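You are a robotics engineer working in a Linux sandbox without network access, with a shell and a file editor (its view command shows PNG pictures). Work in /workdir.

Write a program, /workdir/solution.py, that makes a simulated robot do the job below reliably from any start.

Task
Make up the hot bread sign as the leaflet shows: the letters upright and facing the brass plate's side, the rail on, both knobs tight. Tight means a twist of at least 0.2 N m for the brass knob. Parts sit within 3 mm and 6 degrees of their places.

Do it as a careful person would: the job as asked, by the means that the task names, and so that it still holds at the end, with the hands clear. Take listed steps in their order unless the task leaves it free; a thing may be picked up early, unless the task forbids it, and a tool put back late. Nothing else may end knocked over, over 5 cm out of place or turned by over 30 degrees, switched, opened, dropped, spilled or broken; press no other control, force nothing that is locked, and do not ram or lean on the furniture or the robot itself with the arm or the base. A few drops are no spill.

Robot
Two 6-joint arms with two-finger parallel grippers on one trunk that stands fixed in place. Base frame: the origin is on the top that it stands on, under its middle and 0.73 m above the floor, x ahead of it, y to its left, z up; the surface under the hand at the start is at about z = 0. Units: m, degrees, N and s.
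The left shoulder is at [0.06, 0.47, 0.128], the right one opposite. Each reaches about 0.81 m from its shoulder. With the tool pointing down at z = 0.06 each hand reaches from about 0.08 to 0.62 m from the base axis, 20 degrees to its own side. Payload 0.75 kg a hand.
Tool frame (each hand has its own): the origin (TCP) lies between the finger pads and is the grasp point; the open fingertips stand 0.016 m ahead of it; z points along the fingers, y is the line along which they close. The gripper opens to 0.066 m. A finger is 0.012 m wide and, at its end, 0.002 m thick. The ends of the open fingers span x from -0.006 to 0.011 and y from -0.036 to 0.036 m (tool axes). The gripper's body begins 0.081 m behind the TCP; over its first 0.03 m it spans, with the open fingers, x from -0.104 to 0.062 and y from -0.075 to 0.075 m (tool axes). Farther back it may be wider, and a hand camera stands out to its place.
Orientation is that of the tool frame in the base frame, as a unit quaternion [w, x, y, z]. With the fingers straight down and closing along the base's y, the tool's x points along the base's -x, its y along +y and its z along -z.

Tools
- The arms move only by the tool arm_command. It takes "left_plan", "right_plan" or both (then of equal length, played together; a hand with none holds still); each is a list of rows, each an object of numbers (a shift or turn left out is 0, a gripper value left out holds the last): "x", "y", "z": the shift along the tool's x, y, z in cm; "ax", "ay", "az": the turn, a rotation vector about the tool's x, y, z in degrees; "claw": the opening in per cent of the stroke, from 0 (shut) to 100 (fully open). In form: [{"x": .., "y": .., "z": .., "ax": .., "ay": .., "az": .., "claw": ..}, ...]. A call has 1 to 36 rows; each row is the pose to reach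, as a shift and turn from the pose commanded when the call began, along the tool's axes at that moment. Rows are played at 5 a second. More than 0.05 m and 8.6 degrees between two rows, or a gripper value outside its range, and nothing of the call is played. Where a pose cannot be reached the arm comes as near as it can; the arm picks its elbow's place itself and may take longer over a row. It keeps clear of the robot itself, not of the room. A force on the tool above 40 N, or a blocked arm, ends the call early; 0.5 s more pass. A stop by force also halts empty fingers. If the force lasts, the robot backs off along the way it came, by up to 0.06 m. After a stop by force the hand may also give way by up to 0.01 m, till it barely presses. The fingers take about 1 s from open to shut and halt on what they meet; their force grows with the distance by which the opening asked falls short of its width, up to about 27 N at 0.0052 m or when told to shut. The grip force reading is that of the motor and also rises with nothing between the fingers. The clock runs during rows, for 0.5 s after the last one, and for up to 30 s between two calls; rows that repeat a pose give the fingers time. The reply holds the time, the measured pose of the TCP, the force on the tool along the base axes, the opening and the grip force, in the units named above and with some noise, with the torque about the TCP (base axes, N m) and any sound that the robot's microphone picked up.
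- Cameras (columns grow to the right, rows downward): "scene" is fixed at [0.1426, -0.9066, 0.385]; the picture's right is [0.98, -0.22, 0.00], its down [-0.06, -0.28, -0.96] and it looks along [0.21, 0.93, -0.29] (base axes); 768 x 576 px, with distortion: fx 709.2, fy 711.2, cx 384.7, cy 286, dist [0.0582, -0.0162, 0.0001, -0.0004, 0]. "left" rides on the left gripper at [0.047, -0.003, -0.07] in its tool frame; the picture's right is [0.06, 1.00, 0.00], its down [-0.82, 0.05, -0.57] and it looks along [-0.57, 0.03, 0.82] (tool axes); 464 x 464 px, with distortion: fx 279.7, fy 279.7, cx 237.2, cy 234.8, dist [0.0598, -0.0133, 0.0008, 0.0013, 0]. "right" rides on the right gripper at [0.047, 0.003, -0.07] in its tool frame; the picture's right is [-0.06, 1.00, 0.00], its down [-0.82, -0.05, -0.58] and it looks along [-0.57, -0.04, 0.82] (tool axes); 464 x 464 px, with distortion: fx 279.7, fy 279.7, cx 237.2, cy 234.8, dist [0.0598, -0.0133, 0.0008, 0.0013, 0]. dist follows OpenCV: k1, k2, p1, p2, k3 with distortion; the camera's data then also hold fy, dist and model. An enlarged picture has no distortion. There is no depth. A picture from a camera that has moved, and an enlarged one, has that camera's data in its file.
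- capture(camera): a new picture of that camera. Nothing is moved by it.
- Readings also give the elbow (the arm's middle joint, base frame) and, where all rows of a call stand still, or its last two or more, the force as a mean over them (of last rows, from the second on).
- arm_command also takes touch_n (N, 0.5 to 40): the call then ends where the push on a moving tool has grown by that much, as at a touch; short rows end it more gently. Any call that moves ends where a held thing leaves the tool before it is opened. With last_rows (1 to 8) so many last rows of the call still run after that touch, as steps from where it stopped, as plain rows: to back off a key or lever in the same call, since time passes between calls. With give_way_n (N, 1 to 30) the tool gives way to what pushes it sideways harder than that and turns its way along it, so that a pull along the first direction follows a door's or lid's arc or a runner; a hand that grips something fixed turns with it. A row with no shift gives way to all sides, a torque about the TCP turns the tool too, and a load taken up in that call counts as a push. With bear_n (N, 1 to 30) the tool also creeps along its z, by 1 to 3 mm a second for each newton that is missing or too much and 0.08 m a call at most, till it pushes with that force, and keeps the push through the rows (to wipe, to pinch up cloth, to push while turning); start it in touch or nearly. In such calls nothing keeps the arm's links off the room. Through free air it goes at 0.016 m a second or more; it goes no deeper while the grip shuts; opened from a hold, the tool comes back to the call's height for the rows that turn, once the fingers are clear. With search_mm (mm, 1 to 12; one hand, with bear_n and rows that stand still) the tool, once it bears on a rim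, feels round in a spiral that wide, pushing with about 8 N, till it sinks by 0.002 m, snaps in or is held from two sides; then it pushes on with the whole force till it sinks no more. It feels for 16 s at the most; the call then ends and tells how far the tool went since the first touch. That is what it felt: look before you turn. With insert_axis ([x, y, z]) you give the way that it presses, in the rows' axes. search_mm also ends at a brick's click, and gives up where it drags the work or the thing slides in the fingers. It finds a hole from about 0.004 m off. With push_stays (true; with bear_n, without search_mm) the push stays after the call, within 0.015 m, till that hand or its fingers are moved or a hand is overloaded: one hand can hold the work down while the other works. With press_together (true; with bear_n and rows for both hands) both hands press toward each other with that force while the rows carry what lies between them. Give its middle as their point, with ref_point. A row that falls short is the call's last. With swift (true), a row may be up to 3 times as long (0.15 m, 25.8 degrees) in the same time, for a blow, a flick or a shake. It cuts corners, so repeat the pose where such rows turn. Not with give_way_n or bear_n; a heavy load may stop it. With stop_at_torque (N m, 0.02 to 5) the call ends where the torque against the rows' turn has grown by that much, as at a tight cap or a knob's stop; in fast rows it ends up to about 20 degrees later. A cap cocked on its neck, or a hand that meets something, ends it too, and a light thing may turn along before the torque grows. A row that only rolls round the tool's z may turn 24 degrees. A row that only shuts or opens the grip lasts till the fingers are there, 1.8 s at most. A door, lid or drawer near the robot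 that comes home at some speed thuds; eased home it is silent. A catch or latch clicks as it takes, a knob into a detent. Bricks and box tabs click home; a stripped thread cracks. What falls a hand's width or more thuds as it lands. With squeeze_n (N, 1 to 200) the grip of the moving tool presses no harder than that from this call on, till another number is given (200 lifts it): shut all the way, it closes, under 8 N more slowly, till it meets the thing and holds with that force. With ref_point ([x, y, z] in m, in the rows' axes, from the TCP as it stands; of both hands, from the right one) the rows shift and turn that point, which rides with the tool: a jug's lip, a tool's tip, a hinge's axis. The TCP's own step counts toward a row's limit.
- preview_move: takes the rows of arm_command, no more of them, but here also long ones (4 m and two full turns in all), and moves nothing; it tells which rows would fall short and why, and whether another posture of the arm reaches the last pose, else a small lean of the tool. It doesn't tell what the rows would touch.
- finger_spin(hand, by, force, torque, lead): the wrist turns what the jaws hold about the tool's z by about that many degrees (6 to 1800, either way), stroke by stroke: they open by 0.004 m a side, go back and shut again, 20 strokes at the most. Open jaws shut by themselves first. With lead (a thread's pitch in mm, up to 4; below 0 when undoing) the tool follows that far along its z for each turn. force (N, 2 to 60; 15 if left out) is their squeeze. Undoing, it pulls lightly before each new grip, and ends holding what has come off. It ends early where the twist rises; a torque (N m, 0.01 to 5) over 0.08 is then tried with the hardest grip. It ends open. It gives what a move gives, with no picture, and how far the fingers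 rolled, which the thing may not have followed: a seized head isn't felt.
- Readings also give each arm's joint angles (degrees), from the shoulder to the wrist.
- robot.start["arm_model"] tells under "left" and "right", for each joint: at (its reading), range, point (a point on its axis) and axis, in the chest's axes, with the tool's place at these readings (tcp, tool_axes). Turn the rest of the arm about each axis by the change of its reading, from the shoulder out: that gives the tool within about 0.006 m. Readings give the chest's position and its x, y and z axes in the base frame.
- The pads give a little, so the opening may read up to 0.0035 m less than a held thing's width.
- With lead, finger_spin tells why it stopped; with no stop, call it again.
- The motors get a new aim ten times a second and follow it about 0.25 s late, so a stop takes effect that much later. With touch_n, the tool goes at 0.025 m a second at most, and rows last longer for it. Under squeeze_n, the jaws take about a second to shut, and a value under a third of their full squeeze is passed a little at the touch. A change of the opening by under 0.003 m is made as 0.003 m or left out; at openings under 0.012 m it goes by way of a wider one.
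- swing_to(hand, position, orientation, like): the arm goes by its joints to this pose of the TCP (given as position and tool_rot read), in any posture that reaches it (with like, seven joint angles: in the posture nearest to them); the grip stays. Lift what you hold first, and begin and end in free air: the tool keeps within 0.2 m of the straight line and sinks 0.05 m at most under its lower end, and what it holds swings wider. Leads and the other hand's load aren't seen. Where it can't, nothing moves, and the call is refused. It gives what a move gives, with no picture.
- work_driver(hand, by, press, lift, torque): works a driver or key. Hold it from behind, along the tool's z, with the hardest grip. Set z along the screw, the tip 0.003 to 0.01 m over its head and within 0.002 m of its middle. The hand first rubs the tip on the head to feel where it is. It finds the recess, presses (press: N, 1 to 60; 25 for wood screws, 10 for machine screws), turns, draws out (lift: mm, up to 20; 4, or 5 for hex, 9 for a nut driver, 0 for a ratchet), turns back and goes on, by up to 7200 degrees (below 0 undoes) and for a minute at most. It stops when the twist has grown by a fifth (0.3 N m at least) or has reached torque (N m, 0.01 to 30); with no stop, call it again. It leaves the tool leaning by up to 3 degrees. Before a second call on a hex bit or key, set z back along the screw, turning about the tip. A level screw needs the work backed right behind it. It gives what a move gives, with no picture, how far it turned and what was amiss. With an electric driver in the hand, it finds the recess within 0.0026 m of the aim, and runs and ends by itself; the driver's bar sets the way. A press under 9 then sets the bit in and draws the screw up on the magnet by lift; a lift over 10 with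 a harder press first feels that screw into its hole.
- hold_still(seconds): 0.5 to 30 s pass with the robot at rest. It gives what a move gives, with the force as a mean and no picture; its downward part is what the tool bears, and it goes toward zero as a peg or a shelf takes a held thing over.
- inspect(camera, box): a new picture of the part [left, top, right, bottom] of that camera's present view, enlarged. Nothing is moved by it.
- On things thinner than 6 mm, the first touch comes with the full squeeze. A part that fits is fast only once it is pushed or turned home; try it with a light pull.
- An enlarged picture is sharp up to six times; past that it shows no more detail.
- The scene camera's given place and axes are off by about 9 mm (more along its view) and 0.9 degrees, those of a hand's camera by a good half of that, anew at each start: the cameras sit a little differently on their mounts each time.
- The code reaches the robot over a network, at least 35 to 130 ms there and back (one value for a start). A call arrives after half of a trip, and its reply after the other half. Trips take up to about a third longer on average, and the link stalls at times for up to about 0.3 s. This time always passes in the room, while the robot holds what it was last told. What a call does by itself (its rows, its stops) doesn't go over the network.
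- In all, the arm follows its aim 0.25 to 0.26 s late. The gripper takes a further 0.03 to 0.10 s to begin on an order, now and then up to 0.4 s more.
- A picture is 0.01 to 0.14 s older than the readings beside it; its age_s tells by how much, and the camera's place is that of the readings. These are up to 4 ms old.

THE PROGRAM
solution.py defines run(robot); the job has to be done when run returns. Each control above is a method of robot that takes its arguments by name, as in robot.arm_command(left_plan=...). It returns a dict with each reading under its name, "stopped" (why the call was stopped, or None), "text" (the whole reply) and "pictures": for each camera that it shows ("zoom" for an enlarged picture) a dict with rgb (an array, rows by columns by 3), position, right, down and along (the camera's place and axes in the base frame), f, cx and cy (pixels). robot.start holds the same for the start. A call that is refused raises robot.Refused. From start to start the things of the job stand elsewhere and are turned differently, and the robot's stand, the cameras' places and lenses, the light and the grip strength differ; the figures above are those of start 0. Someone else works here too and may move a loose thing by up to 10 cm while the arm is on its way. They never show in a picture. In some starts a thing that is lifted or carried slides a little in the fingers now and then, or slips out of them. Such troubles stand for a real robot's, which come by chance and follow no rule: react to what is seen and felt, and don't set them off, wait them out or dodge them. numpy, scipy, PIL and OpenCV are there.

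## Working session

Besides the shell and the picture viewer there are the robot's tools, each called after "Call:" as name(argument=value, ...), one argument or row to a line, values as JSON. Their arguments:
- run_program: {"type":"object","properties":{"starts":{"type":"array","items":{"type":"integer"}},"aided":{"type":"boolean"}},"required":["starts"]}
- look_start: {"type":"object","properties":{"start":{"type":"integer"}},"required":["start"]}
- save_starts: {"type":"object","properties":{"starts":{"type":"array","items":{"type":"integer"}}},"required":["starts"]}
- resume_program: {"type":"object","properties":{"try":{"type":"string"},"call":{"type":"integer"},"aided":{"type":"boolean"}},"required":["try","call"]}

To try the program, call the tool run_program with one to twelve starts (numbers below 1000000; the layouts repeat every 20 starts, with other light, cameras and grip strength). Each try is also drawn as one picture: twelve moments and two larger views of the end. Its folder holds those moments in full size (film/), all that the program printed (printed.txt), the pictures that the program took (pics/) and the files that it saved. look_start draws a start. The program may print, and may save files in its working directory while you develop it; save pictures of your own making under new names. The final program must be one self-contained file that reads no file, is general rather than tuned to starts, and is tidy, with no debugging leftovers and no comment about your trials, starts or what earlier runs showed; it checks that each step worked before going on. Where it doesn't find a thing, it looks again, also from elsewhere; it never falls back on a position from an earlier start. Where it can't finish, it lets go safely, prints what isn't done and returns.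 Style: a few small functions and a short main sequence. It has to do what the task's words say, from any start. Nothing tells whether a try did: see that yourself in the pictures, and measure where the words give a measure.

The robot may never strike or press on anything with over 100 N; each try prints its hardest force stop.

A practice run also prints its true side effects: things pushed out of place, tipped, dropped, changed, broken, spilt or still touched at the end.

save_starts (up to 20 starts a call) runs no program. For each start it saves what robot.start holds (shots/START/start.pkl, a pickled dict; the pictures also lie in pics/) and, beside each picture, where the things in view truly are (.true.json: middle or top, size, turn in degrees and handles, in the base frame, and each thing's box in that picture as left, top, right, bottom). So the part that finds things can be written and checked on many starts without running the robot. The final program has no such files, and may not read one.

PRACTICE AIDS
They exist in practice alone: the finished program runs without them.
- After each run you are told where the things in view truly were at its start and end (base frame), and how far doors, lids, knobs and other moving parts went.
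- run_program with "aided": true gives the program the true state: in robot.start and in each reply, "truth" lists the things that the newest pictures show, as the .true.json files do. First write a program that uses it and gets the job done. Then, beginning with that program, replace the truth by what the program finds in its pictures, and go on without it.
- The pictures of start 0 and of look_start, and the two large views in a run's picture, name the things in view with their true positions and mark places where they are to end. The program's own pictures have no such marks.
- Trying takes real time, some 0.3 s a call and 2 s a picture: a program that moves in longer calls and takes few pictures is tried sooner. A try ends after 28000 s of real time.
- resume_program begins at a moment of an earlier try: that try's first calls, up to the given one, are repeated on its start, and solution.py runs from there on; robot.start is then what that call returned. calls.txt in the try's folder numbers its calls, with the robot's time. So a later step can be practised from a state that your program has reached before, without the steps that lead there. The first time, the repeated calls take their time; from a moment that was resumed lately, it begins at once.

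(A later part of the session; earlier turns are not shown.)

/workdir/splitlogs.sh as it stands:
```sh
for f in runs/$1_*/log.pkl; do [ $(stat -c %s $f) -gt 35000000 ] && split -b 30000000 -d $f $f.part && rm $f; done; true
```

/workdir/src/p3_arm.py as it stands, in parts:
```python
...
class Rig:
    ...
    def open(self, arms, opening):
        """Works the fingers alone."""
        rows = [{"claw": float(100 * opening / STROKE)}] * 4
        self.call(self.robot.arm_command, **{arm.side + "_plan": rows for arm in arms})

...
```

Call:
run_program(
  starts=[152,123,170,160,167,178,114,102],
  aided=true,
)

```text
start 152: the program ran to its end; ended at 1169 s after 1039 calls; force stops 0; side effects: none; picture: runs/034_start152/film.png
truly, at the start (base frame, m): sign base middle [0.276, -0.008, 0.048], turned -89.0 degrees; letter e tile middle [0.204, 0.417, 0.035], turned -74.0 degrees; letter q tile middle [0.217, 0.373, 0.035], turned -74.0 degrees; letter t tile middle [0.262, 0.434, 0.055], turned -74.0 degrees; letter n tile middle [0.274, 0.39, 0.055], turned -74.0 degrees; letter u tile middle [0.21, -0.319, 0.035], turned -88.0 degrees; letter p tile middle [0.212, -0.365, 0.035], turned -88.0 degrees; letter o tile middle [0.27, -0.317, 0.055], turned -88.0 degrees; letter e tile middle [0.272, -0.362, 0.055], turned -88.0 degrees; accented letter a tile middle [0.274, -0.408, 0.055], turned -88.0 degrees; sign rail middle [0.172, -0.028, 0.008], turned 89.0 degrees; brass knob middle [0.357, 0.268, 0.013], turned -25.0 degrees; brass knob middle [0.495, -0.268, 0.013], turned -13.0 degrees; rail rest middle [0.38, 0.02, 0.009], turned -90.0 degrees; leaflet middle [0.532, 0.034, 0.133], turned -91.0 degrees; letter block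 middle [0.243, -0.364, 0.018], turned -88.0 degrees
truly, at the end (base frame, m): sign base middle [0.276, -0.008, 0.048], turned -89.0 degrees; letter e tile middle [0.204, 0.417, 0.035], turned -74.0 degrees; letter q tile middle [0.217, 0.373, 0.035], turned -74.0 degrees; letter t tile middle [0.262, 0.434, 0.055], turned -74.0 degrees; letter n tile middle [0.103, 0.001, 0.029], turned -151.0 degrees; letter u tile middle [0.211, -0.319, 0.035], turned -87.0 degrees; letter p tile middle [0.214, -0.365, 0.035], turned -87.0 degrees; letter o tile middle [0.271, -0.316, 0.055], turned -87.0 degrees; letter e tile middle [0.273, -0.362, 0.055], turned -87.0 degrees; accented letter a tile middle [0.275, 0.111, 0.045], turned -89.0 degrees; sign rail middle [0.172, -0.028, 0.008], turned 89.0 degrees; brass knob middle [0.357, 0.268, 0.013], turned -25.0 degrees; brass knob middle [0.495, -0.268, 0.013], turned -13.0 degrees; letter r tile middle [0.216, -0.411, 0.035], turned -87.0 degrees; rail rest middle [0.38, 0.02, 0.009], turned -90.0 degrees; letter block middle [0.244, -0.364, 0.018], turned -87.0 degrees
Setback: the arm fell short: None

start 123: the program ran to its end; ended at 1072 s after 913 calls; force stops 0; side effects: none; picture: runs/034_start123/film.png
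truly, at the start (base frame, m): sign base middle [0.232, 0.102, 0.048], turned -92.0 degrees; letter e tile middle [0.238, 0.479, 0.035], turned -93.0 degrees; letter q tile middle [0.235, 0.433, 0.035], turned -93.0 degrees; letter t tile middle [0.298, 0.476, 0.055], turned -93.0 degrees; letter n tile middle [0.295, 0.43, 0.055], turned -93.0 degrees; letter u tile middle [0.188, -0.16, 0.035], turned -99.0 degrees; letter p tile middle [0.181, -0.206, 0.035], turned -99.0 degrees; letter o tile middle [0.247, -0.17, 0.055], turned -99.0 degrees; letter e tile middle [0.24, -0.215, 0.055], turned -99.0 degrees; accented letter a tile middle [0.232, -0.261, 0.055], turned -99.0 degrees; sign rail middle [0.379, 0.06, 0.026], turned -80.0 degrees; brass knob middle [0.401, 0.536, 0.013], turned -167.0 degrees; brass knob middle [0.382, -0.205, 0.013], turned 154.0 degrees; letter block middle [0.211, -0.211, 0.018], turned -99.0 degrees; rail rest middle [0.379, 0.06, 0.009], turned -80.0 degrees; letter r tile middle [0.173, -0.251, 0.035], turned -99.0 degrees
truly, at the end (base frame, m): sign base middle [0.232, 0.102, 0.048], turned -92.0 degrees; letter e tile middle [0.147, 0.001, 0.029], turned -90.0 degrees; letter q tile middle [0.235, 0.433, 0.035], turned -93.0 degrees; letter t tile middle [0.298, 0.476, 0.055], turned -93.0 degrees; letter n tile middle [0.295, 0.43, 0.055], turned -93.0 degrees; letter u tile middle [0.188, -0.16, 0.035], turned -99.0 degrees; letter p tile middle [0.181, -0.206, 0.035], turned -99.0 degrees; letter o tile middle [0.248, -0.17, 0.055], turned -99.0 degrees; letter e tile middle [0.24, -0.215, 0.055], turned -99.0 degrees; accented letter a tile middle [0.237, 0.222, 0.045], turned -92.0 degrees; sign rail middle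 [0.379, 0.06, 0.026], turned -80.0 degrees; brass knob middle [0.401, 0.536, 0.013], turned -167.0 degrees; brass knob middle [0.382, -0.205, 0.013], turned 154.0 degrees; letter block middle [0.211, -0.211, 0.018], turned -99.0 degrees; rail rest middle [0.379, 0.06, 0.009], turned -80.0 degrees; letter r tile middle [0.174, -0.251, 0.035], turned -99.0 degrees

start 170: the program ran to its end; ended at 1160 s after 919 calls; force stops 0; side effects: none; picture: runs/034_start170/film.png
truly, at the start (base frame, m): sign base middle [0.21, 0.089, 0.048], turned 85.0 degrees; letter e tile middle [0.231, 0.483, 0.035], turned -106.0 degrees; letter q tile middle [0.219, 0.439, 0.035], turned -106.0 degrees; letter t tile middle [0.289, 0.467, 0.055], turned -106.0 degrees; letter n tile middle [0.277, 0.423, 0.055], turned -106.0 degrees; letter u tile middle [0.107, -0.211, 0.035], turned -103.0 degrees; letter p tile middle [0.097, -0.256, 0.035], turned -103.0 degrees; letter o tile middle [0.165, -0.225, 0.055], turned -103.0 degrees; letter e tile middle [0.155, -0.27, 0.055], turned -103.0 degrees; accented letter a tile middle [0.145, -0.315, 0.055], turned -103.0 degrees; sign rail middle [0.415, 0.058, 0.013], turned -95.0 degrees; brass knob middle [0.369, 0.38, 0.013], turned -139.0 degrees; brass knob middle [0.253, -0.33, 0.013], turned 149.0 degrees; rail rest middle [0.346, 0.068, 0.009], turned -89.0 degrees; leaflet middle [0.555, 0.131, 0.133], turned -88.0 degrees; letter block middle [0.126, -0.263, 0.018], turned -103.0 degrees
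truly, at the end (base frame, m): sign base middle [0.21, 0.089, 0.048], turned 85.0 degrees; letter e tile middle [0.231, 0.483, 0.035], turned -106.0 degrees; letter q tile middle [0.219, 0.439, 0.035], turned -106.0 degrees; letter t tile middle [0.289, 0.467, 0.055], turned -106.0 degrees; letter n tile middle [0.107, -0.004, 0.029], turned -151.0 degrees; letter u tile middle [0.107, -0.211, 0.035], turned -103.0 degrees; letter p tile middle [0.097, -0.256, 0.035], turned -103.0 degrees; letter o tile middle [0.165, -0.225, 0.055], turned -103.0 degrees; letter e tile middle [0.155, -0.27, 0.055], turned -103.0 degrees; accented letter a tile middle [0.201, -0.029, 0.045], turned 86.0 degrees; sign rail middle [0.415, 0.058, 0.013], turned -95.0 degrees; brass knob middle [0.369, 0.38, 0.013], turned -139.0 degrees; brass knob middle [0.253, -0.33, 0.013], turned 149.0 degrees; rail rest middle [0.346, 0.068, 0.009], turned -89.0 degrees; letter block middle [0.126, -0.263, 0.018], turned -103.0 degrees; letter f tile middle [0.264, 0.378, 0.055], turned -106.0 degrees

start 160: the program ran to its end; ended at 1236 s after 1051 calls; force stops 0; side effects: none; picture: runs/034_start160/film.png
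truly, at the start (base frame, m): sign base middle [0.291, 0.0, 0.048], turned -84.0 degrees; letter e tile middle [0.231, 0.373, 0.035], turned -67.0 degrees; letter q tile middle [0.249, 0.33, 0.035], turned -67.0 degrees; letter t tile middle [0.286, 0.396, 0.055], turned -67.0 degrees; letter n tile middle [0.304, 0.354, 0.055], turned -67.0 degrees; letter u tile middle [0.227, -0.301, 0.035], turned -85.0 degrees; letter p tile middle [0.23, -0.347, 0.035], turned -85.0 degrees; letter o tile middle [0.286, -0.296, 0.055], turned -85.0 degrees; letter e tile middle [0.29, -0.342, 0.055], turned -85.0 degrees; accented letter a tile middle [0.294, -0.388, 0.055], turned -85.0 degrees; sign rail middle [0.438, -0.004, 0.026], turned -89.0 degrees; brass knob middle [0.512, 0.215, 0.013], turned -165.0 degrees; brass knob middle [0.52, -0.388, 0.013], turned -123.0 degrees; letter f tile middle [0.322, 0.311, 0.055], turned -67.0 degrees; letter block middle [0.261, -0.345, 0.018], turned -85.0 degrees; letter r tile middle [0.234, -0.393, 0.035], turned -85.0 degrees
truly, at the end (base frame, m): sign base middle [0.291, 0.0, 0.048], turned -84.0 degrees; letter e tile middle [0.185, 0.001, 0.029], turned -92.0 degrees; letter q tile middle [0.249, 0.33, 0.035], turned -67.0 degrees; letter n tile middle [0.304, 0.354, 0.055], turned -67.0 degrees; letter u tile middle [0.227, -0.301, 0.035], turned -85.0 degrees; letter p tile middle [0.231, -0.347, 0.035], turned -85.0 degrees; letter o tile middle [0.287, -0.296, 0.055], turned -85.0 degrees; letter e tile middle [0.291, -0.342, 0.055], turned -85.0 degrees; accented letter a tile middle [0.279, 0.118, 0.045], turned -85.0 degrees; sign rail middle [0.438, -0.004, 0.026], turned -89.0 degrees; brass knob middle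 [0.512, 0.215, 0.013], turned -165.0 degrees; brass knob middle [0.52, -0.388, 0.013], turned -123.0 degrees; rail rest middle [0.438, -0.004, 0.009], turned -89.0 degrees; letter r tile middle [0.235, -0.393, 0.035], turned -85.0 degrees; letter block middle [0.261, -0.345, 0.018], turned -85.0 degrees; letter f tile middle [0.322, 0.311, 0.055], turned -67.0 degrees
Setback: the base is no longer where it was

start 167: the program ran to its end; ended at 1100 s after 961 calls; force stops 0; side effects: none; picture: runs/034_start167/film.png
truly, at the start (base frame, m): sign base middle [0.191, 0.095, 0.048], turned -85.0 degrees; letter e tile middle [0.223, 0.487, 0.035], turned -94.0 degrees; letter q tile middle [0.22, 0.441, 0.035], turned -94.0 degrees; letter t tile middle [0.283, 0.483, 0.055], turned -94.0 degrees; letter n tile middle [0.28, 0.437, 0.055], turned -94.0 degrees; letter u tile middle [0.199, -0.216, 0.035], turned -67.0 degrees; letter p tile middle [0.217, -0.258, 0.035], turned -67.0 degrees; letter o tile middle [0.254, -0.193, 0.055], turned -67.0 degrees; letter e tile middle [0.272, -0.235, 0.055], turned -67.0 degrees; accented letter a tile middle [0.29, -0.277, 0.055], turned -67.0 degrees; sign rail middle [0.311, 0.1, 0.026], turned -85.0 degrees; brass knob middle [0.516, 0.431, 0.013], turned 16.0 degrees; brass knob middle [0.454, -0.234, 0.013], turned 153.0 degrees; rail rest middle [0.311, 0.1, 0.009], turned -85.0 degrees; letter block middle [0.245, -0.246, 0.018], turned -67.0 degrees; letter r tile middle [0.235, -0.301, 0.035], turned -67.0 degrees
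truly, at the end (base frame, m): sign base middle [0.191, 0.095, 0.048], turned -85.0 degrees; letter e tile middle [0.224, 0.487, 0.035], turned -94.0 degrees; letter q tile middle [0.221, 0.441, 0.035], turned -94.0 degrees; letter t tile middle [0.106, 0.001, 0.029], turned -151.0 degrees; letter n tile middle [0.281, 0.437, 0.055], turned -94.0 degrees; letter p tile middle [0.217, -0.258, 0.035], turned -67.0 degrees; letter o tile middle [0.254, -0.193, 0.055], turned -67.0 degrees; letter e tile middle [0.272, -0.235, 0.055], turned -67.0 degrees; accented letter a tile middle [0.181, 0.214, 0.045], turned -85.0 degrees; sign rail middle [0.311, 0.1, 0.026], turned -85.0 degrees; brass knob middle [0.516, 0.431, 0.013], turned 16.0 degrees; brass knob middle [0.454, -0.234, 0.013], turned 153.0 degrees; rail rest middle [0.311, 0.1, 0.009], turned -85.0 degrees; letter block middle [0.245, -0.247, 0.018], turned -67.0 degrees; letter r tile middle [0.235, -0.301, 0.035], turned -67.0 degrees; letter a tile middle [0.218, 0.395, 0.035], turned -94.0 degrees

start 178: the program ran to its end; ended at 1083 s after 891 calls; force stops 0; side effects: none; picture: runs/034_start178/film.png
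truly, at the start (base frame, m): sign base middle [0.273, -0.004, 0.048], turned -85.0 degrees; letter e tile middle [0.295, 0.387, 0.035], turned -72.0 degrees; letter q tile middle [0.309, 0.344, 0.035], turned -72.0 degrees; letter t tile middle [0.352, 0.406, 0.055], turned -72.0 degrees; letter n tile middle [0.366, 0.362, 0.055], turned -72.0 degrees; letter u tile middle [0.337, -0.298, 0.035], turned -124.0 degrees; letter p tile middle [0.311, -0.336, 0.035], turned -124.0 degrees; letter o tile middle [0.386, -0.331, 0.055], turned -124.0 degrees; letter e tile middle [0.361, -0.369, 0.055], turned -124.0 degrees; accented letter a tile middle [0.335, -0.408, 0.055], turned -124.0 degrees; sign rail middle [0.158, -0.037, 0.008], turned -91.0 degrees; brass knob middle [0.538, 0.304, 0.013], turned 4.0 degrees; brass knob middle [0.394, -0.18, 0.013], turned -7.0 degrees; rail rest middle [0.38, 0.02, 0.009], turned -90.0 degrees; leaflet middle [0.596, 0.037, 0.133], turned -86.0 degrees; letter a tile middle [0.324, 0.3, 0.035], turned -72.0 degrees
truly, at the end (base frame, m): sign base middle [0.273, -0.004, 0.048], turned -85.0 degrees; letter e tile middle [0.295, 0.387, 0.035], turned -72.0 degrees; letter q tile middle [0.31, 0.344, 0.035], turned -72.0 degrees; letter t tile middle [0.352, 0.406, 0.055], turned -72.0 degrees; letter n tile middle [0.1, 0.001, 0.029], turned -150.0 degrees; letter u tile middle [0.337, -0.298, 0.035], turned -124.0 degrees; letter p tile middle [0.311, -0.336, 0.035], turned -124.0 degrees; letter o tile middle [0.386, -0.331, 0.055], turned -124.0 degrees; letter e tile middle [0.361, -0.369, 0.055], turned -124.0 degrees; accented letter a tile middle [0.263, 0.114, 0.045], turned -85.0 degrees; sign rail middle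 [0.158, -0.037, 0.008], turned -91.0 degrees; brass knob middle [0.538, 0.304, 0.013], turned 4.0 degrees; brass knob middle [0.394, -0.18, 0.013], turned -7.0 degrees; letter r tile middle [0.285, -0.374, 0.035], turned -124.0 degrees; rail rest middle [0.38, 0.02, 0.009], turned -90.0 degrees; letter block middle [0.336, -0.353, 0.018], turned -124.0 degrees

start 114: the program ran to its end; ended at 1098 s after 950 calls; force stops 0; side effects: none; picture: runs/034_start114/film.png
truly, at the start (base frame, m): sign base middle [0.293, -0.025, 0.048], turned -90.0 degrees; letter e tile middle [0.256, 0.34, 0.035], turned -55.0 degrees; letter q tile middle [0.283, 0.302, 0.035], turned -55.0 degrees; letter t tile middle [0.305, 0.374, 0.055], turned -55.0 degrees; letter n tile middle [0.332, 0.337, 0.055], turned -55.0 degrees; letter u tile middle [0.226, -0.369, 0.035], turned -86.0 degrees; letter p tile middle [0.23, -0.414, 0.035], turned -86.0 degrees; letter o tile middle [0.286, -0.364, 0.055], turned -86.0 degrees; letter e tile middle [0.29, -0.41, 0.055], turned -86.0 degrees; accented letter a tile middle [0.293, -0.456, 0.055], turned -86.0 degrees; sign rail middle [0.509, 0.044, 0.008], turned -91.0 degrees; brass knob middle [0.573, 0.262, 0.013], turned 131.0 degrees; brass knob middle [0.365, -0.111, 0.013], turned -90.0 degrees; letter f tile middle [0.358, 0.299, 0.055], turned -55.0 degrees; letter block middle [0.308, 0.32, 0.018], turned -55.0 degrees; letter a tile middle [0.309, 0.265, 0.035], turned -55.0 degrees
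truly, at the end (base frame, m): sign base middle [0.293, -0.025, 0.048], turned -90.0 degrees; letter e tile middle [0.256, 0.34, 0.035], turned -55.0 degrees; letter q tile middle [0.283, 0.302, 0.035], turned -55.0 degrees; letter t tile middle [0.17, -0.001, 0.029], turned -90.0 degrees; letter n tile middle [0.332, 0.337, 0.055], turned -55.0 degrees; letter u tile middle [0.226, -0.369, 0.035], turned -86.0 degrees; letter p tile middle [0.23, -0.414, 0.035], turned -86.0 degrees; letter o tile middle [0.286, -0.364, 0.055], turned -86.0 degrees; letter e tile middle [0.29, -0.41, 0.055], turned -86.0 degrees; accented letter a tile middle [0.292, 0.094, 0.045], turned -90.0 degrees; sign rail middle [0.509, 0.044, 0.008], turned -91.0 degrees; brass knob middle [0.573, 0.262, 0.013], turned 131.0 degrees; brass knob middle [0.365, -0.111, 0.013], turned -90.0 degrees; letter r tile middle [0.234, -0.46, 0.035], turned -86.0 degrees; rail rest middle [0.433, -0.055, 0.009], turned -90.0 degrees; letter block middle [0.26, -0.412, 0.018], turned -86.0 degrees

start 102: the program ran to its end; ended at 1145 s after 971 calls; force stops 0; side effects: none; picture: runs/034_start102/film.png
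truly, at the start (base frame, m): sign base middle [0.25, 0.021, 0.048], turned 73.0 degrees; letter e tile middle [0.307, 0.442, 0.035], turned -79.0 degrees; letter q tile middle [0.316, 0.397, 0.035], turned -79.0 degrees; letter t tile middle [0.366, 0.453, 0.055], turned -79.0 degrees; letter n tile middle [0.375, 0.408, 0.055], turned -79.0 degrees; letter u tile middle [0.376, -0.314, 0.035], turned -53.0 degrees; letter p tile middle [0.403, -0.351, 0.035], turned -53.0 degrees; letter o tile middle [0.424, -0.279, 0.055], turned -53.0 degrees; letter e tile middle [0.451, -0.316, 0.055], turned -53.0 degrees; accented letter a tile middle [0.479, -0.353, 0.055], turned -53.0 degrees; sign rail middle [0.417, 0.07, 0.026], turned -88.0 degrees; brass knob middle [0.185, -0.422, 0.013], turned 96.0 degrees; letter block middle [0.346, 0.402, 0.018], turned -79.0 degrees; letter f tile middle [0.383, 0.363, 0.055], turned -79.0 degrees; letter r tile middle [0.431, -0.388, 0.035], turned -53.0 degrees; letter block middle [0.428, -0.333, 0.018], turned -53.0 degrees
truly, at the end (base frame, m): sign base middle [0.25, 0.021, 0.048], turned 73.0 degrees; letter e tile middle [0.307, 0.442, 0.035], turned -79.0 degrees; letter q tile middle [0.316, 0.397, 0.035], turned -79.0 degrees; letter t tile middle [0.149, 0.001, 0.029], turned -151.0 degrees; letter n tile middle [0.375, 0.408, 0.055], turned -79.0 degrees; letter u tile middle [0.376, -0.314, 0.035], turned -53.0 degrees; letter p tile middle [0.403, -0.351, 0.035], turned -53.0 degrees; letter o tile middle [0.424, -0.279, 0.055], turned -53.0 degrees; letter e tile middle [0.452, -0.315, 0.055], turned -53.0 degrees; accented letter a tile middle [0.217, -0.093, 0.045], turned 73.0 degrees; sign rail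 middle [0.417, 0.07, 0.026], turned -88.0 degrees; brass knob middle [0.185, -0.422, 0.013], turned 96.0 degrees; rail rest middle [0.417, 0.07, 0.009], turned -88.0 degrees; letter r tile middle [0.431, -0.388, 0.035], turned -53.0 degrees; letter block middle [0.428, -0.333, 0.018], turned -53.0 degrees; letter a tile middle [0.324, 0.351, 0.035], turned -79.0 degrees
```

```bash
cd /workdir && ls && ls runs | tail -30 && bash splitlogs.sh 034; grep -h REL runs/034_*/dev.txt | wc -l; cat src/e18.py
```

```text
build.sh
crop.py
data.py
ed.py
events.py
fin.py
fine.py
found.pkl
geo.py
home.py
ins.py
ktilt.py
mock.py
mont.py
old
pecks.py
pics
plan.py
rel0.py
replay.py
runs
shots
slides.py
solution.py
splitlogs.sh
src
start0
summ.py
t152.py
t_astray.py
t_col.py
t_eval.py
t_ex.py
t_ex2.py
t_find.py
t_fingers.py
t_fric.py
t_grip.py
t_knob.py
t_leaf.py
t_rb.py
t_sp.py
t_starts.py
t_tone.py
tight.py
tr.py
turns.py
util.py
030_start122
030_start123
030_start125
030_start152
030_start160
030_start161
030_start166
030_start167
031_start123
032_start123
033_start123
033_start152
033_start164
033_start168
033_start169
033_start170
033_start171
033_start173
033_start176
033_start177
033_start178
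033_start179
034_start102
034_start114
034_start123
034_start152
034_start160
034_start167
034_start170
034_start178
560


def run(robot):
    world = World(robot); rig = world.rig
    rng = np.random.default_rng(int(robot.start['pictures']['left']['rgb'].sum() % 100000))
    persist(world, survey)
    def tilt(T):
        t = [t for t in DEV['reply'].get('truth', []) if 'tile' in t['name'] and norm(np.array(t['centre'][:2]) - T[:2, 3]) < 0.04]
        return t[0]['tilt'] if t else -1
    for letter, x in (('Ã', 1), (rng.choice(list('OOPNTE')), 4)):
        part = [t for t in world.tiles if t.letter == letter][0]; part.seats = [shift(SLOT_X[x], 0, SLOT_FLOOR)]
        try:
            obstacles = world.poses(but=part)
            hold = min(part.seating_holds, key=lambda h: picking_effort(world, part, h, obstacles))
            arms = take(world, part, hold); arm = arms[0]
            T = cheapest(free_spots(part, obstacles, part.rests), lambda s: effort(part, hold, s[1], obstacles) + min(effort(part, h, s[1], obstacles) for h in part.seating_holds if arm.side not in h))[1]
            carry(rig, arms, shift(z=60) @ T)
            for k in range(35):
                v = k % 7
                rig.settle(arms, shift(z=15) @ T, 4)
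                view = world.look(arm); world.sees(view, world.base); world.sees(view, part)
                rig.settle(arms, shift(z=4) @ T, 1.5)
                rig.move(arms, shift(z=(-2, -2, .3, -.7, 1.2, .3, -2)[v]) @ T, 1.5, **GENTLY)
                before = arm.tip(); out = []
                if v == 0: rig.stay(arms, opening=0.026)
                elif v == 1: rig.stay(arms, opening=0.013)
                elif v == 5: rig.open(arms, 0.026)
                else: rig.open(arms, 0.013)
                out.append(tilt(T)); moved = (inv(before) @ arm.tip())[:3, 3] * 1000
                rig.open(arms, 0.026); out.append(tilt(T))
                rig.call(robot.hold_still, seconds=0.55); out.append(tilt(T))
                say('REL', letter, v, *out, round(before[2, 3] * 1000, 1), *moved.round(1))
                world.belief.fix(arm.grip); arm.load = None; world.put(part, None, T, part.slack(2, 2))
                arm.grip = Unknown(inv(hold[arm.side]))
                if max(out) < 8: rig.lift(arms, shift(z=5)); rig.move(arms, T @ shift(rng.normal() * .5, 0, rng.normal() * .7))
                shut(world, arms, part)
                rig.lift(arms, shift(z=15), 5, **GENTLY)
            set_down(world, arms, T)
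            if x == 1: persist(world, install, part)
        except Trouble as e: print(letter, 'FAILED', e); return
```

```bash
cd /workdir && cat src/p7_job.py
```

```text
# ---------------------------------------------------------------- handling parts

GENTLY = dict(push=(0, 0, 0))


def watch(world, arm, thing):
    """Measures where a thing is now, and makes sure that it has not been moved."""
    before, view = apply(thing.pose(), thing.shape.points), world.look(arm)
    if not world.sees(view, thing) or norm(apply(thing.pose(), thing.shape.points) - before, axis=1).max() > 0.008:
        raise Trouble(f"the {thing.name} is no longer where it was")


def gripping(arm):
    return abs(arm.width - span(arm.load, inv(arm.grip.value))) < 0.003


def check_grip(arms):
    if not all(map(gripping, arms)):
        raise Trouble(f"the fingers do not hold the {arms[0].load.name}")


def reach(world, part, hold):
    """Brings the open fingers round a part, looking at it on the way."""
    rig, landmark = world.rig, part.holder if isinstance(part.holder, Rack) else part
    arms = [arm for arm in rig.arms if arm.side in hold]
    park(rig, but=[arms[0], part.holder])
    for arm in arms:
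        grip = hold[arm.side]
        arm.grip = Unknown(inv(grip))
        fly(rig, arm, part.pose() @ grip @ shift(z=-90) @ inv(grip), opening=opening_for(part, grip))
        watch(world, arm, landmark)
    rig.back(arms, 35, part.pose())
    for arm in arms:
        watch(world, arm, landmark)
    rig.settle(arms, part.pose(), (1, 1, 1.5))
    return arms


def shut(world, arms, part):
    """Shuts the fingers on a part, which centres it between them."""
    world.rig.stay(arms, opening=0)
    T = part.pose()
    world.belief.fix(part.place)
    for arm in arms:
        off = (inv(arm.pose()) @ T @ inv(arm.grip.value))[:3, 3]
        arm.load, arm.grip = part, Unknown(pose(off * (1, 0, 1)) @ arm.grip.value)
        part.holder, part.place = arm, arm.grip
        world.doubt(part, spread((1, 0.6, 1), (1, 1.5, 0.7)))
    check_grip(arms)


def let_go(world, arms):
    world.rig.stay(arms, opening=opening_for(arms[0].load, inv(arms[0].grip.value)))
    for arm in arms:
        world.belief.fix(arm.grip)
        arm.load = None


def leave(world, arms, part):
    """Draws the open fingers back from a part and checks that it has stayed."""
    world.rig.back(arms, 40)
    for arm in arms:
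        watch(world, arm, part)


def take(world, part, hold):
    """Grips a part, lifts it clear and measures how it sits in the fingers."""
    arms = reach(world, part, hold)
    part.last_pose = part.pose()
    shut(world, arms, part)
    if isinstance(part, Knob):  # which may lie right under an arm's shoulder
        world.rig.back(arms, 70, **GENTLY)
    else:
        world.rig.lift(arms, shift(z=25), 5, **GENTLY)
        world.rig.lift(arms, shift(z=-25) @ part.lift)
    check_grip(arms)
    for arm in arms:
        world.sees(world.look(arm), part)
    return arms


def carry(rig, arms, T):
    if len(arms) == 1:
        fly(rig, arms[0], T)
    rig.move(arms, T)
    check_grip(arms)


def set_down(world, arms, T):
    rig, part = world.rig, arms[0].load
    carry(rig, arms, part.lift @ T)
    for above in (part.lift, shift(z=15)):
        rig.settle(arms, above @ T, 4)
        for arm in arms:
            view = world.look(arm)
            world.sees(view, world.base)
            world.sees(view, part)
    rig.settle(arms, shift(z=4) @ T, 1.5)
    rig.move(arms, shift(z=-2) @ T, 1.5, **GENTLY)
    for opening in (None, arms[0].width + 0.005):  # Unloaded and fenced in, it cannot topple as it comes free.
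        rig.stay(arms, push=(0, 0, 4), opening=opening)
    let_go(world, arms)
    world.put(part, None, T, part.slack(2, 2))
    leave(world, arms, part)


def put_aside(world, arms):
    """Puts the part on a free spot, upright or else as it lay; the rail may also go on its rest."""
    part, hold = arms[0].load, {arm.side: inv(arm.grip.value) for arm in arms}
    obstacles = world.poses(but=part)
    as_it_lay = part.shape.lying(pose(r=part.last_pose[:3, :3])) * int(part.last_pose[2, 2] < 0.8)
    spots, next_holds = free_spots(part, obstacles, part.rests[:1] + as_it_lay), part.seating_holds + part.righting_holds()
    if part is world.rail and world.rest.known():
        spots += [(0, world.rest.pose() @ shift(z=REST_TOP) @ turn(z=yaw)) for yaw in (0, 180)]
    spot = cheapest(spots, lambda spot: effort(part, hold, spot[1], obstacles)
                    + min(effort(part, next_hold, spot[1], obstacles) for next_hold in next_holds))
    if spot is None:
        raise Trouble(f"there is no room to put the {part.name} down")
    set_down(world, arms, spot[1])


def pluck(world, part, hold):
    put_aside(world, take(world, part, hold))
    part.astray = True


def drag(world, part, hold, T):
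    arms = reach(world, part, hold)
    shut(world, arms, part)
    world.rig.move(arms, shift(z=1) @ T, 6, **GENTLY)
    let_go(world, arms)
    world.put(part, None, T, PUSHED)
    world.rig.back(arms, 60)
    world.sees(world.look(arms[0]), part)


def turn_upright(world, part, first, second, T):
    """One hand lifts a part that lies on its side or back. The other takes it over by its top and puts it down."""
    rig, keep_level = world.rig, part is world.rail
    giver = take(world, part, first)
    carry(rig, giver, rolled(T, part.last_pose) if keep_level else T)
    rig.move(giver, T)
    taker = reach(world, part, second)
    shut(world, taker, part)
    let_go(world, giver)
    rig.back(giver, 90)
    park(rig, but=taker)
    rig.move(taker, rolled(T, np.eye(4)) if keep_level else T)
    put_aside(world, taker)


# ---------------------------------------------------------------- making up the sign

NUDGES = [(s * x, s * y) for x, y in ((0, 0), (1.4, 0), (0, 1.2), (1.4, 1.2), (1.4, -1.2), (2.8, 0)) for s in (-1, 1)]
JOLTED, SEATED = spread((0.5, 0.5, 0), (0, 0, 0.2)), spread((0.3, 0.3, 0.7), 0.3)
TIGHT = 0.245  # N m, with the wrist's own friction


def insert(world, arms, seat):
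    """Lowers the part into its seat in the base. Where it lands on the rim, it is lifted and aimed anew."""
    rig, base, part = world.rig, world.base, arms[0].load

    def mouth(x, y, z):
        return base.pose() @ shift(x, y, z + part.depth) @ seat

    def sunk():
        return min(-arm.miss(mouth(0, 0, 0))[2] for arm in arms)

    def take_aim():
        check_grip(arms)
        world.doubt(base, JOLTED)
        for arm in arms:
            view = world.look(arm)
            world.sees(view, base)
            if part.looseness is not None:
                world.doubt(part, part.looseness)
                if not world.sees(view, part):
                    raise Trouble(f"the {part.name} has slipped in the fingers")

    carry(rig, arms, mouth(0, 0, part.hover))
    world.doubt(base, JOLTED)
    for arm in arms:
        watch(world, arm, base)
    take_aim()
    for nudge in NUDGES:
        rig.settle(arms, mouth(*nudge, 6), (1, 1, 2), tries=2)
        take_aim()
        rig.settle(arms, mouth(*nudge, 2), (part.aim, part.aim, 1.5))
        rig.move(arms, mouth(*nudge, -5.5), 1.5, **GENTLY)
        if sunk() > 3.5:
            rig.move(arms, mouth(*nudge, -part.depth - 2), 2.5, **GENTLY)
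            if sunk() > part.depth - part.leeway:
                return check_grip(arms)
        rig.lift(arms, shift(z=sunk() + 6), 4, **GENTLY)
    raise Trouble(f"the {part.name} does not go in")


def bring(world, part, hold, goal, stops):
    """Takes a part to a stop on the table, or into the base."""
    seat = inv(world.base.pose()) @ goal
    arms = take(world, part, hold)
    if stops:
        set_down(world, arms, goal)
        return
    insert(world, arms, seat)
    let_go(world, arms)
    world.put(part, world.base, seat, SEATED)
    world.doubt(world.base, JOLTED)
    leave(world, arms, part)


def advance(world, part):
    """Takes a part one step toward its seat: rights it, moves it on or frees it."""
    for planner, action in ((meeting, turn_upright), (route, bring), (slide, drag), (way_out, pluck)):
        if plan := planner(world, part):
            part.failed_holds.append(plan[0])
            action(world, part, *plan)
            part.failed_holds.pop()
            return
    raise Trouble(f"the {part.name} cannot be gripped where it lies")


def sits_in(world, part, seat):
    off = inv(world.base.pose() @ seat) @ part.pose()
    return norm(off[:2, 3]) < 3 * MM and -9 < off[2, 3] / MM < part.leeway and norm(rotvec(off)) < rad(20)


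def install(world, part):
    for _ in range(8):
        locate(world, [world.base, part.root()])
        for seat in part.seats:
            if sits_in(world, part, seat):
                sunk = min(0, (inv(world.base.pose() @ seat) @ part.pose())[2, 3])
                return world.put(part, world.base, seat @ pose((0, 0, sunk)))
        advance(world, part)
    raise Trouble(f"the {part.name} gets no nearer to its seat")


def stroke(rig, arm):
    """Turns the knob, pressing on it, as far as the wrist goes. Where the twist rises, gives three readings of it."""
    twists = []
    rig.stay([arm], opening=0)
    rig.stay([arm], push=(0, 0, -7))
    while arm.q[5] < rad(140) and len(twists) < 3 and arm.width > KNOB.size[0] - 0.0014:
        rig.roll(arm, 8 if twists else 22)
        if twists or arm.torque > 0.18:
            twists.append(arm.torque)
    return twists


def fasten(world, knob):
    """Sets a knob on its post and screws it down, gripping it anew for each stroke, until it is tight on the rail."""
    install(world, knob)
    rig, base, post, firm = world.rig, world.base, knob.place.value[:2, 3], 0
    hold = min(knob.turning_holds, key=lambda hold: effort(knob, hold, knob.pose(), world.poses(but=knob)))
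    world.doubt(knob, SEATED)
    [arm] = reach(world, knob, hold)
    for _ in range(16):
        if not firm or arm.q[5] > rad(60):
            rig.roll(arm, -158 - deg(arm.q[5]))
            rig.anchor([arm])
        place = inv(base.pose()) @ arm.tip()
        world.put(knob, base, pose((*post, knob.place.value[2, 3])) @ turn(z=heading(place)), SEATED)
        world.doubt(base, JOLTED)
        watch(world, arm, knob)
        rig.settle([arm], knob.pose(), (0.6, 0.6, 1.2), tries=4)
        height = arm.tip()[2, 3]
        twists = stroke(rig, arm)
        knob.place.value = shift(z=np.clip((arm.tip()[2, 3] - height) / MM, -0.85, 0)) @ knob.place.value
        rig.stay([arm], opening=opening_for(knob, hold[arm.side]))
        if knob.place.value[2, 3] < (RAIL_TOP + 2.5) * MM:
            firm += sum(twist > TIGHT for twist in twists)
        if firm >= 3:
            return leave(world, [arm], knob)
    raise Trouble("the knob does not come tight")


# ---------------------------------------------------------------- the job

ATTEMPTS = 8


def draw_back(world):
    """Gets the hands away from whatever they touch. A part that is no longer between the fingers is lost."""
    rig = world.rig
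    for arm in rig.arms:
        part = arm.load
        if part and not gripping(arm):
            let_go(world, [arm])
            if not any(other.load is part for other in rig.arms):
                world.lose(part)
        elif not part:
            rig.stay([arm], opening=min(arm.width + 0.01, STROKE))
    with suppress(Trouble):
        rig.back(rig.arms, 50)


def review(world, thing, trusted):
    """Seeks a thing anew, unless its place is trusted and it is still seen there."""
    holding = [arm for arm in world.rig.arms if arm.load is thing]
    if holding:
        put_aside(world, holding)
    views = (gaze(world, thing.centre(), range(yaw, yaw + 120, 30), height=300) for yaw in (-60, 60, 180))
    if thing.known() and not (trusted and any(view and world.sees(view, thing) for view in views)):
        world.lose(thing)
    locate(world, [thing.root()])


def persist(world, step, *parts):
    """Does a step. After a failure it frees the hands, looks at the things anew and tries again."""
    for attempt in range(ATTEMPTS):
        try:
            if attempt:
                draw_back(world)
                for thing in dict.fromkeys([*set(parts) & {world.rail}, world.base, *(p.root() for p in parts), *parts]):
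                    review(world, thing, isinstance(thing.holder, Thing) or thing is world.base and attempt % 3)
            return step(world, *parts)
        except Trouble as trouble:
            print("Setback:", trouble)
    raise Trouble("too many setbacks")


def survey(world):
    """Finds the things on the table and reads the letters."""
    locate(world, [world.base])
    for arm in world.rig.arms:
        calibrate(world, arm)
    find(world, [world.leaflet, world.rail, world.rest, *world.racks, *world.knobs])
    locate(world, [world.rail, *world.racks, *world.knobs])
    for rack in world.racks:
        read_rack(world, rack)
    if Counter(WORD) - Counter(tile.letter for tile in world.tiles):
        for rack in world.racks:
            world.lose(rack)
        raise Trouble("some letters were not found")


def set_letters(world):
    persist(world, survey)
    for letter, x in zip(WORD, SLOT_X):
        slot = apply(world.base.pose(), (x * MM, 0, 0))
        tile = min((tile for tile in world.tiles if tile.letter == letter and not tile.seats),
                   key=lambda tile: norm(tile.centre() - slot))
        tile.seats = [shift(x, 0, SLOT_FLOOR)]
        persist(world, install, tile)


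def put_rail_on(world):
    persist(world, install, world.rail)


def screw_knobs_on(world):
    posts = sorted((-POST_X, POST_X), key=lambda x: (world.base.pose() @ shift(x))[1, 3])
    for knob, x in zip(sorted(world.knobs, key=lambda knob: knob.centre()[1]), posts):
        knob.seats = [shift(x, 0, POST_TIP - knob.depth) @ turn(z=yaw) for yaw in ANY_YAW]
        persist(world, fasten, knob)


def stand_down(world):
    """Puts down whatever the hands still hold and takes them clear."""
    holding = [arm for arm in world.rig.arms if arm.load]
    with suppress(Trouble):
        if holding:
            put_aside(world, holding)
    with suppress(Trouble):
        draw_back(world)
        park(world.rig)


def run(robot):
    world = World(robot)
    to_do = {"the letters": set_letters, "the rail": put_rail_on, "the knobs": screw_knobs_on}
    try:
        for name, step in list(to_do.items()):
            step(world)
            del to_do[name]
    except Trouble as trouble:
        print(f"Not done: {', '.join(to_do)} ({trouble}).")
    stand_down(world)
```

```bash
cd /workdir && cat > rel1.py <<'E'
import glob,collections,numpy as np
R=collections.defaultdict(list)
for f in glob.glob('runs/034_*/dev.txt'):
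    for l in open(f):
        if ' REL ' in l or l.startswith('REL'):
            w=l.split(); i=w.index('REL')
            R[int(w[i+2])].append((f[5:17],w[0],w[i+1],[float(x) for x in w[i+3:]]))
for v in sorted(R):
    a=np.array([r[3] for r in R[v]])
    print(v,len(a),'tilt>3:',(a[:,:3]>3).sum(0),'tilt>8',(a[:,:3]>8).sum(0),'tilt>30',(a[:,:3]>30).sum(0),'moved mean',a[:,4:].mean(0).round(2),'sd',a[:,4:].std(0).round(2), 'max', abs(a[:,4:]).max(0))
    for r in R[v]:
        if max(r[3][:3])>3 or min(r[3][:3])<0: print('    ',r)
E
python3 rel1.py; cat runs/034_*/printed.txt | head -20
```

```text
0 80 tilt>3: [0 0 0] tilt>8 [0 0 0] tilt>30 [0 0 0] moved mean [ 0.02 -0.08 -0.9 ] sd [0.67 0.51 0.94] max [2.1 1.4 3.1]
1 80 tilt>3: [0 0 0] tilt>8 [0 0 0] tilt>30 [0 0 0] moved mean [-0.12 -0.12 -1.04] sd [0.64 0.54 0.92] max [2.1 1.8 3. ]
2 80 tilt>3: [2 3 3] tilt>8 [0 2 2] tilt>30 [0 0 0] moved mean [ 0.07 -0.01 -0.82] sd [0.56 0.47 0.91] max [1.9 1.4 4.1]
     ('034_start167', '154', 'Ã', [1.0, 4.0, 4.0, 0.6, 0.5, 0.1, -0.8])
     ('034_start152', '359', 'Ã', [6.0, 14.0, 14.0, -0.5, 0.2, -1.3, -0.0])
     ('034_start178', '421', 'Ã', [6.0, 13.0, 13.0, 0.6, 0.5, -0.1, -0.9])
3 80 tilt>3: [3 3 3] tilt>8 [0 3 3] tilt>30 [0 0 0] moved mean [-0.16 -0.2  -1.5 ] sd [0.74 0.62 1.26] max [2.5 1.9 4.9]
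     ('034_start152', '210', 'Ã', [7.0, 14.0, 14.0, -0.3, 0.3, -0.5, -0.2])
     ('034_start170', '158', 'Ã', [6.0, 13.0, 13.0, -0.3, 0.4, 0.9, 0.2])
     ('034_start160', '394', 'Ã', [6.0, 14.0, 14.0, 0.6, -0.5, 0.1, -0.5])
4 80 tilt>3: [4 4 4] tilt>8 [0 4 4] tilt>30 [0 0 0] moved mean [-0.12 -0.03 -0.71] sd [0.61 0.5  0.83] max [1.7 1.2 4. ]
     ('034_start152', '301', 'Ã', [8.0, 15.0, 15.0, 2.5, -0.1, 0.5, -1.2])
     ('034_start170', '311', 'Ã', [8.0, 15.0, 15.0, 1.9, -0.8, 0.0, -0.8])
     ('034_start102', '320', 'Ã', [6.0, 14.0, 14.0, 0.0, -0.2, 0.2, 0.0])
     ('034_start178', '231', 'Ã', [6.0, 15.0, 15.0, 1.2, -0.8, 1.2, -0.6])
5 80 tilt>3: [0 0 0] tilt>8 [0 0 0] tilt>30 [0 0 0] moved mean [-0.14 -0.06 -0.82] sd [0.52 0.57 0.9 ] max [1.3 1.6 3.4]
6 80 tilt>3: [2 3 3] tilt>8 [0 3 3] tilt>30 [0 0 0] moved mean [ 0.07 -0.02 -2.12] sd [0.64 0.68 1.36] max [2.  1.7 5. ]
     ('034_start152', '553', 'Ã', [6.0, 14.0, 14.0, -1.8, -0.6, 1.2, -1.1])
     ('034_start170', '329', 'Ã', [7.0, 14.0, 14.0, -0.9, -0.5, 0.3, 0.1])
     ('034_start160', '717', 'E', [0.0, 14.0, 14.0, -0.6, 0.5, 0.1, -2.9])
Setback: the arm fell short: None
Setback: the base is no longer where it was
```

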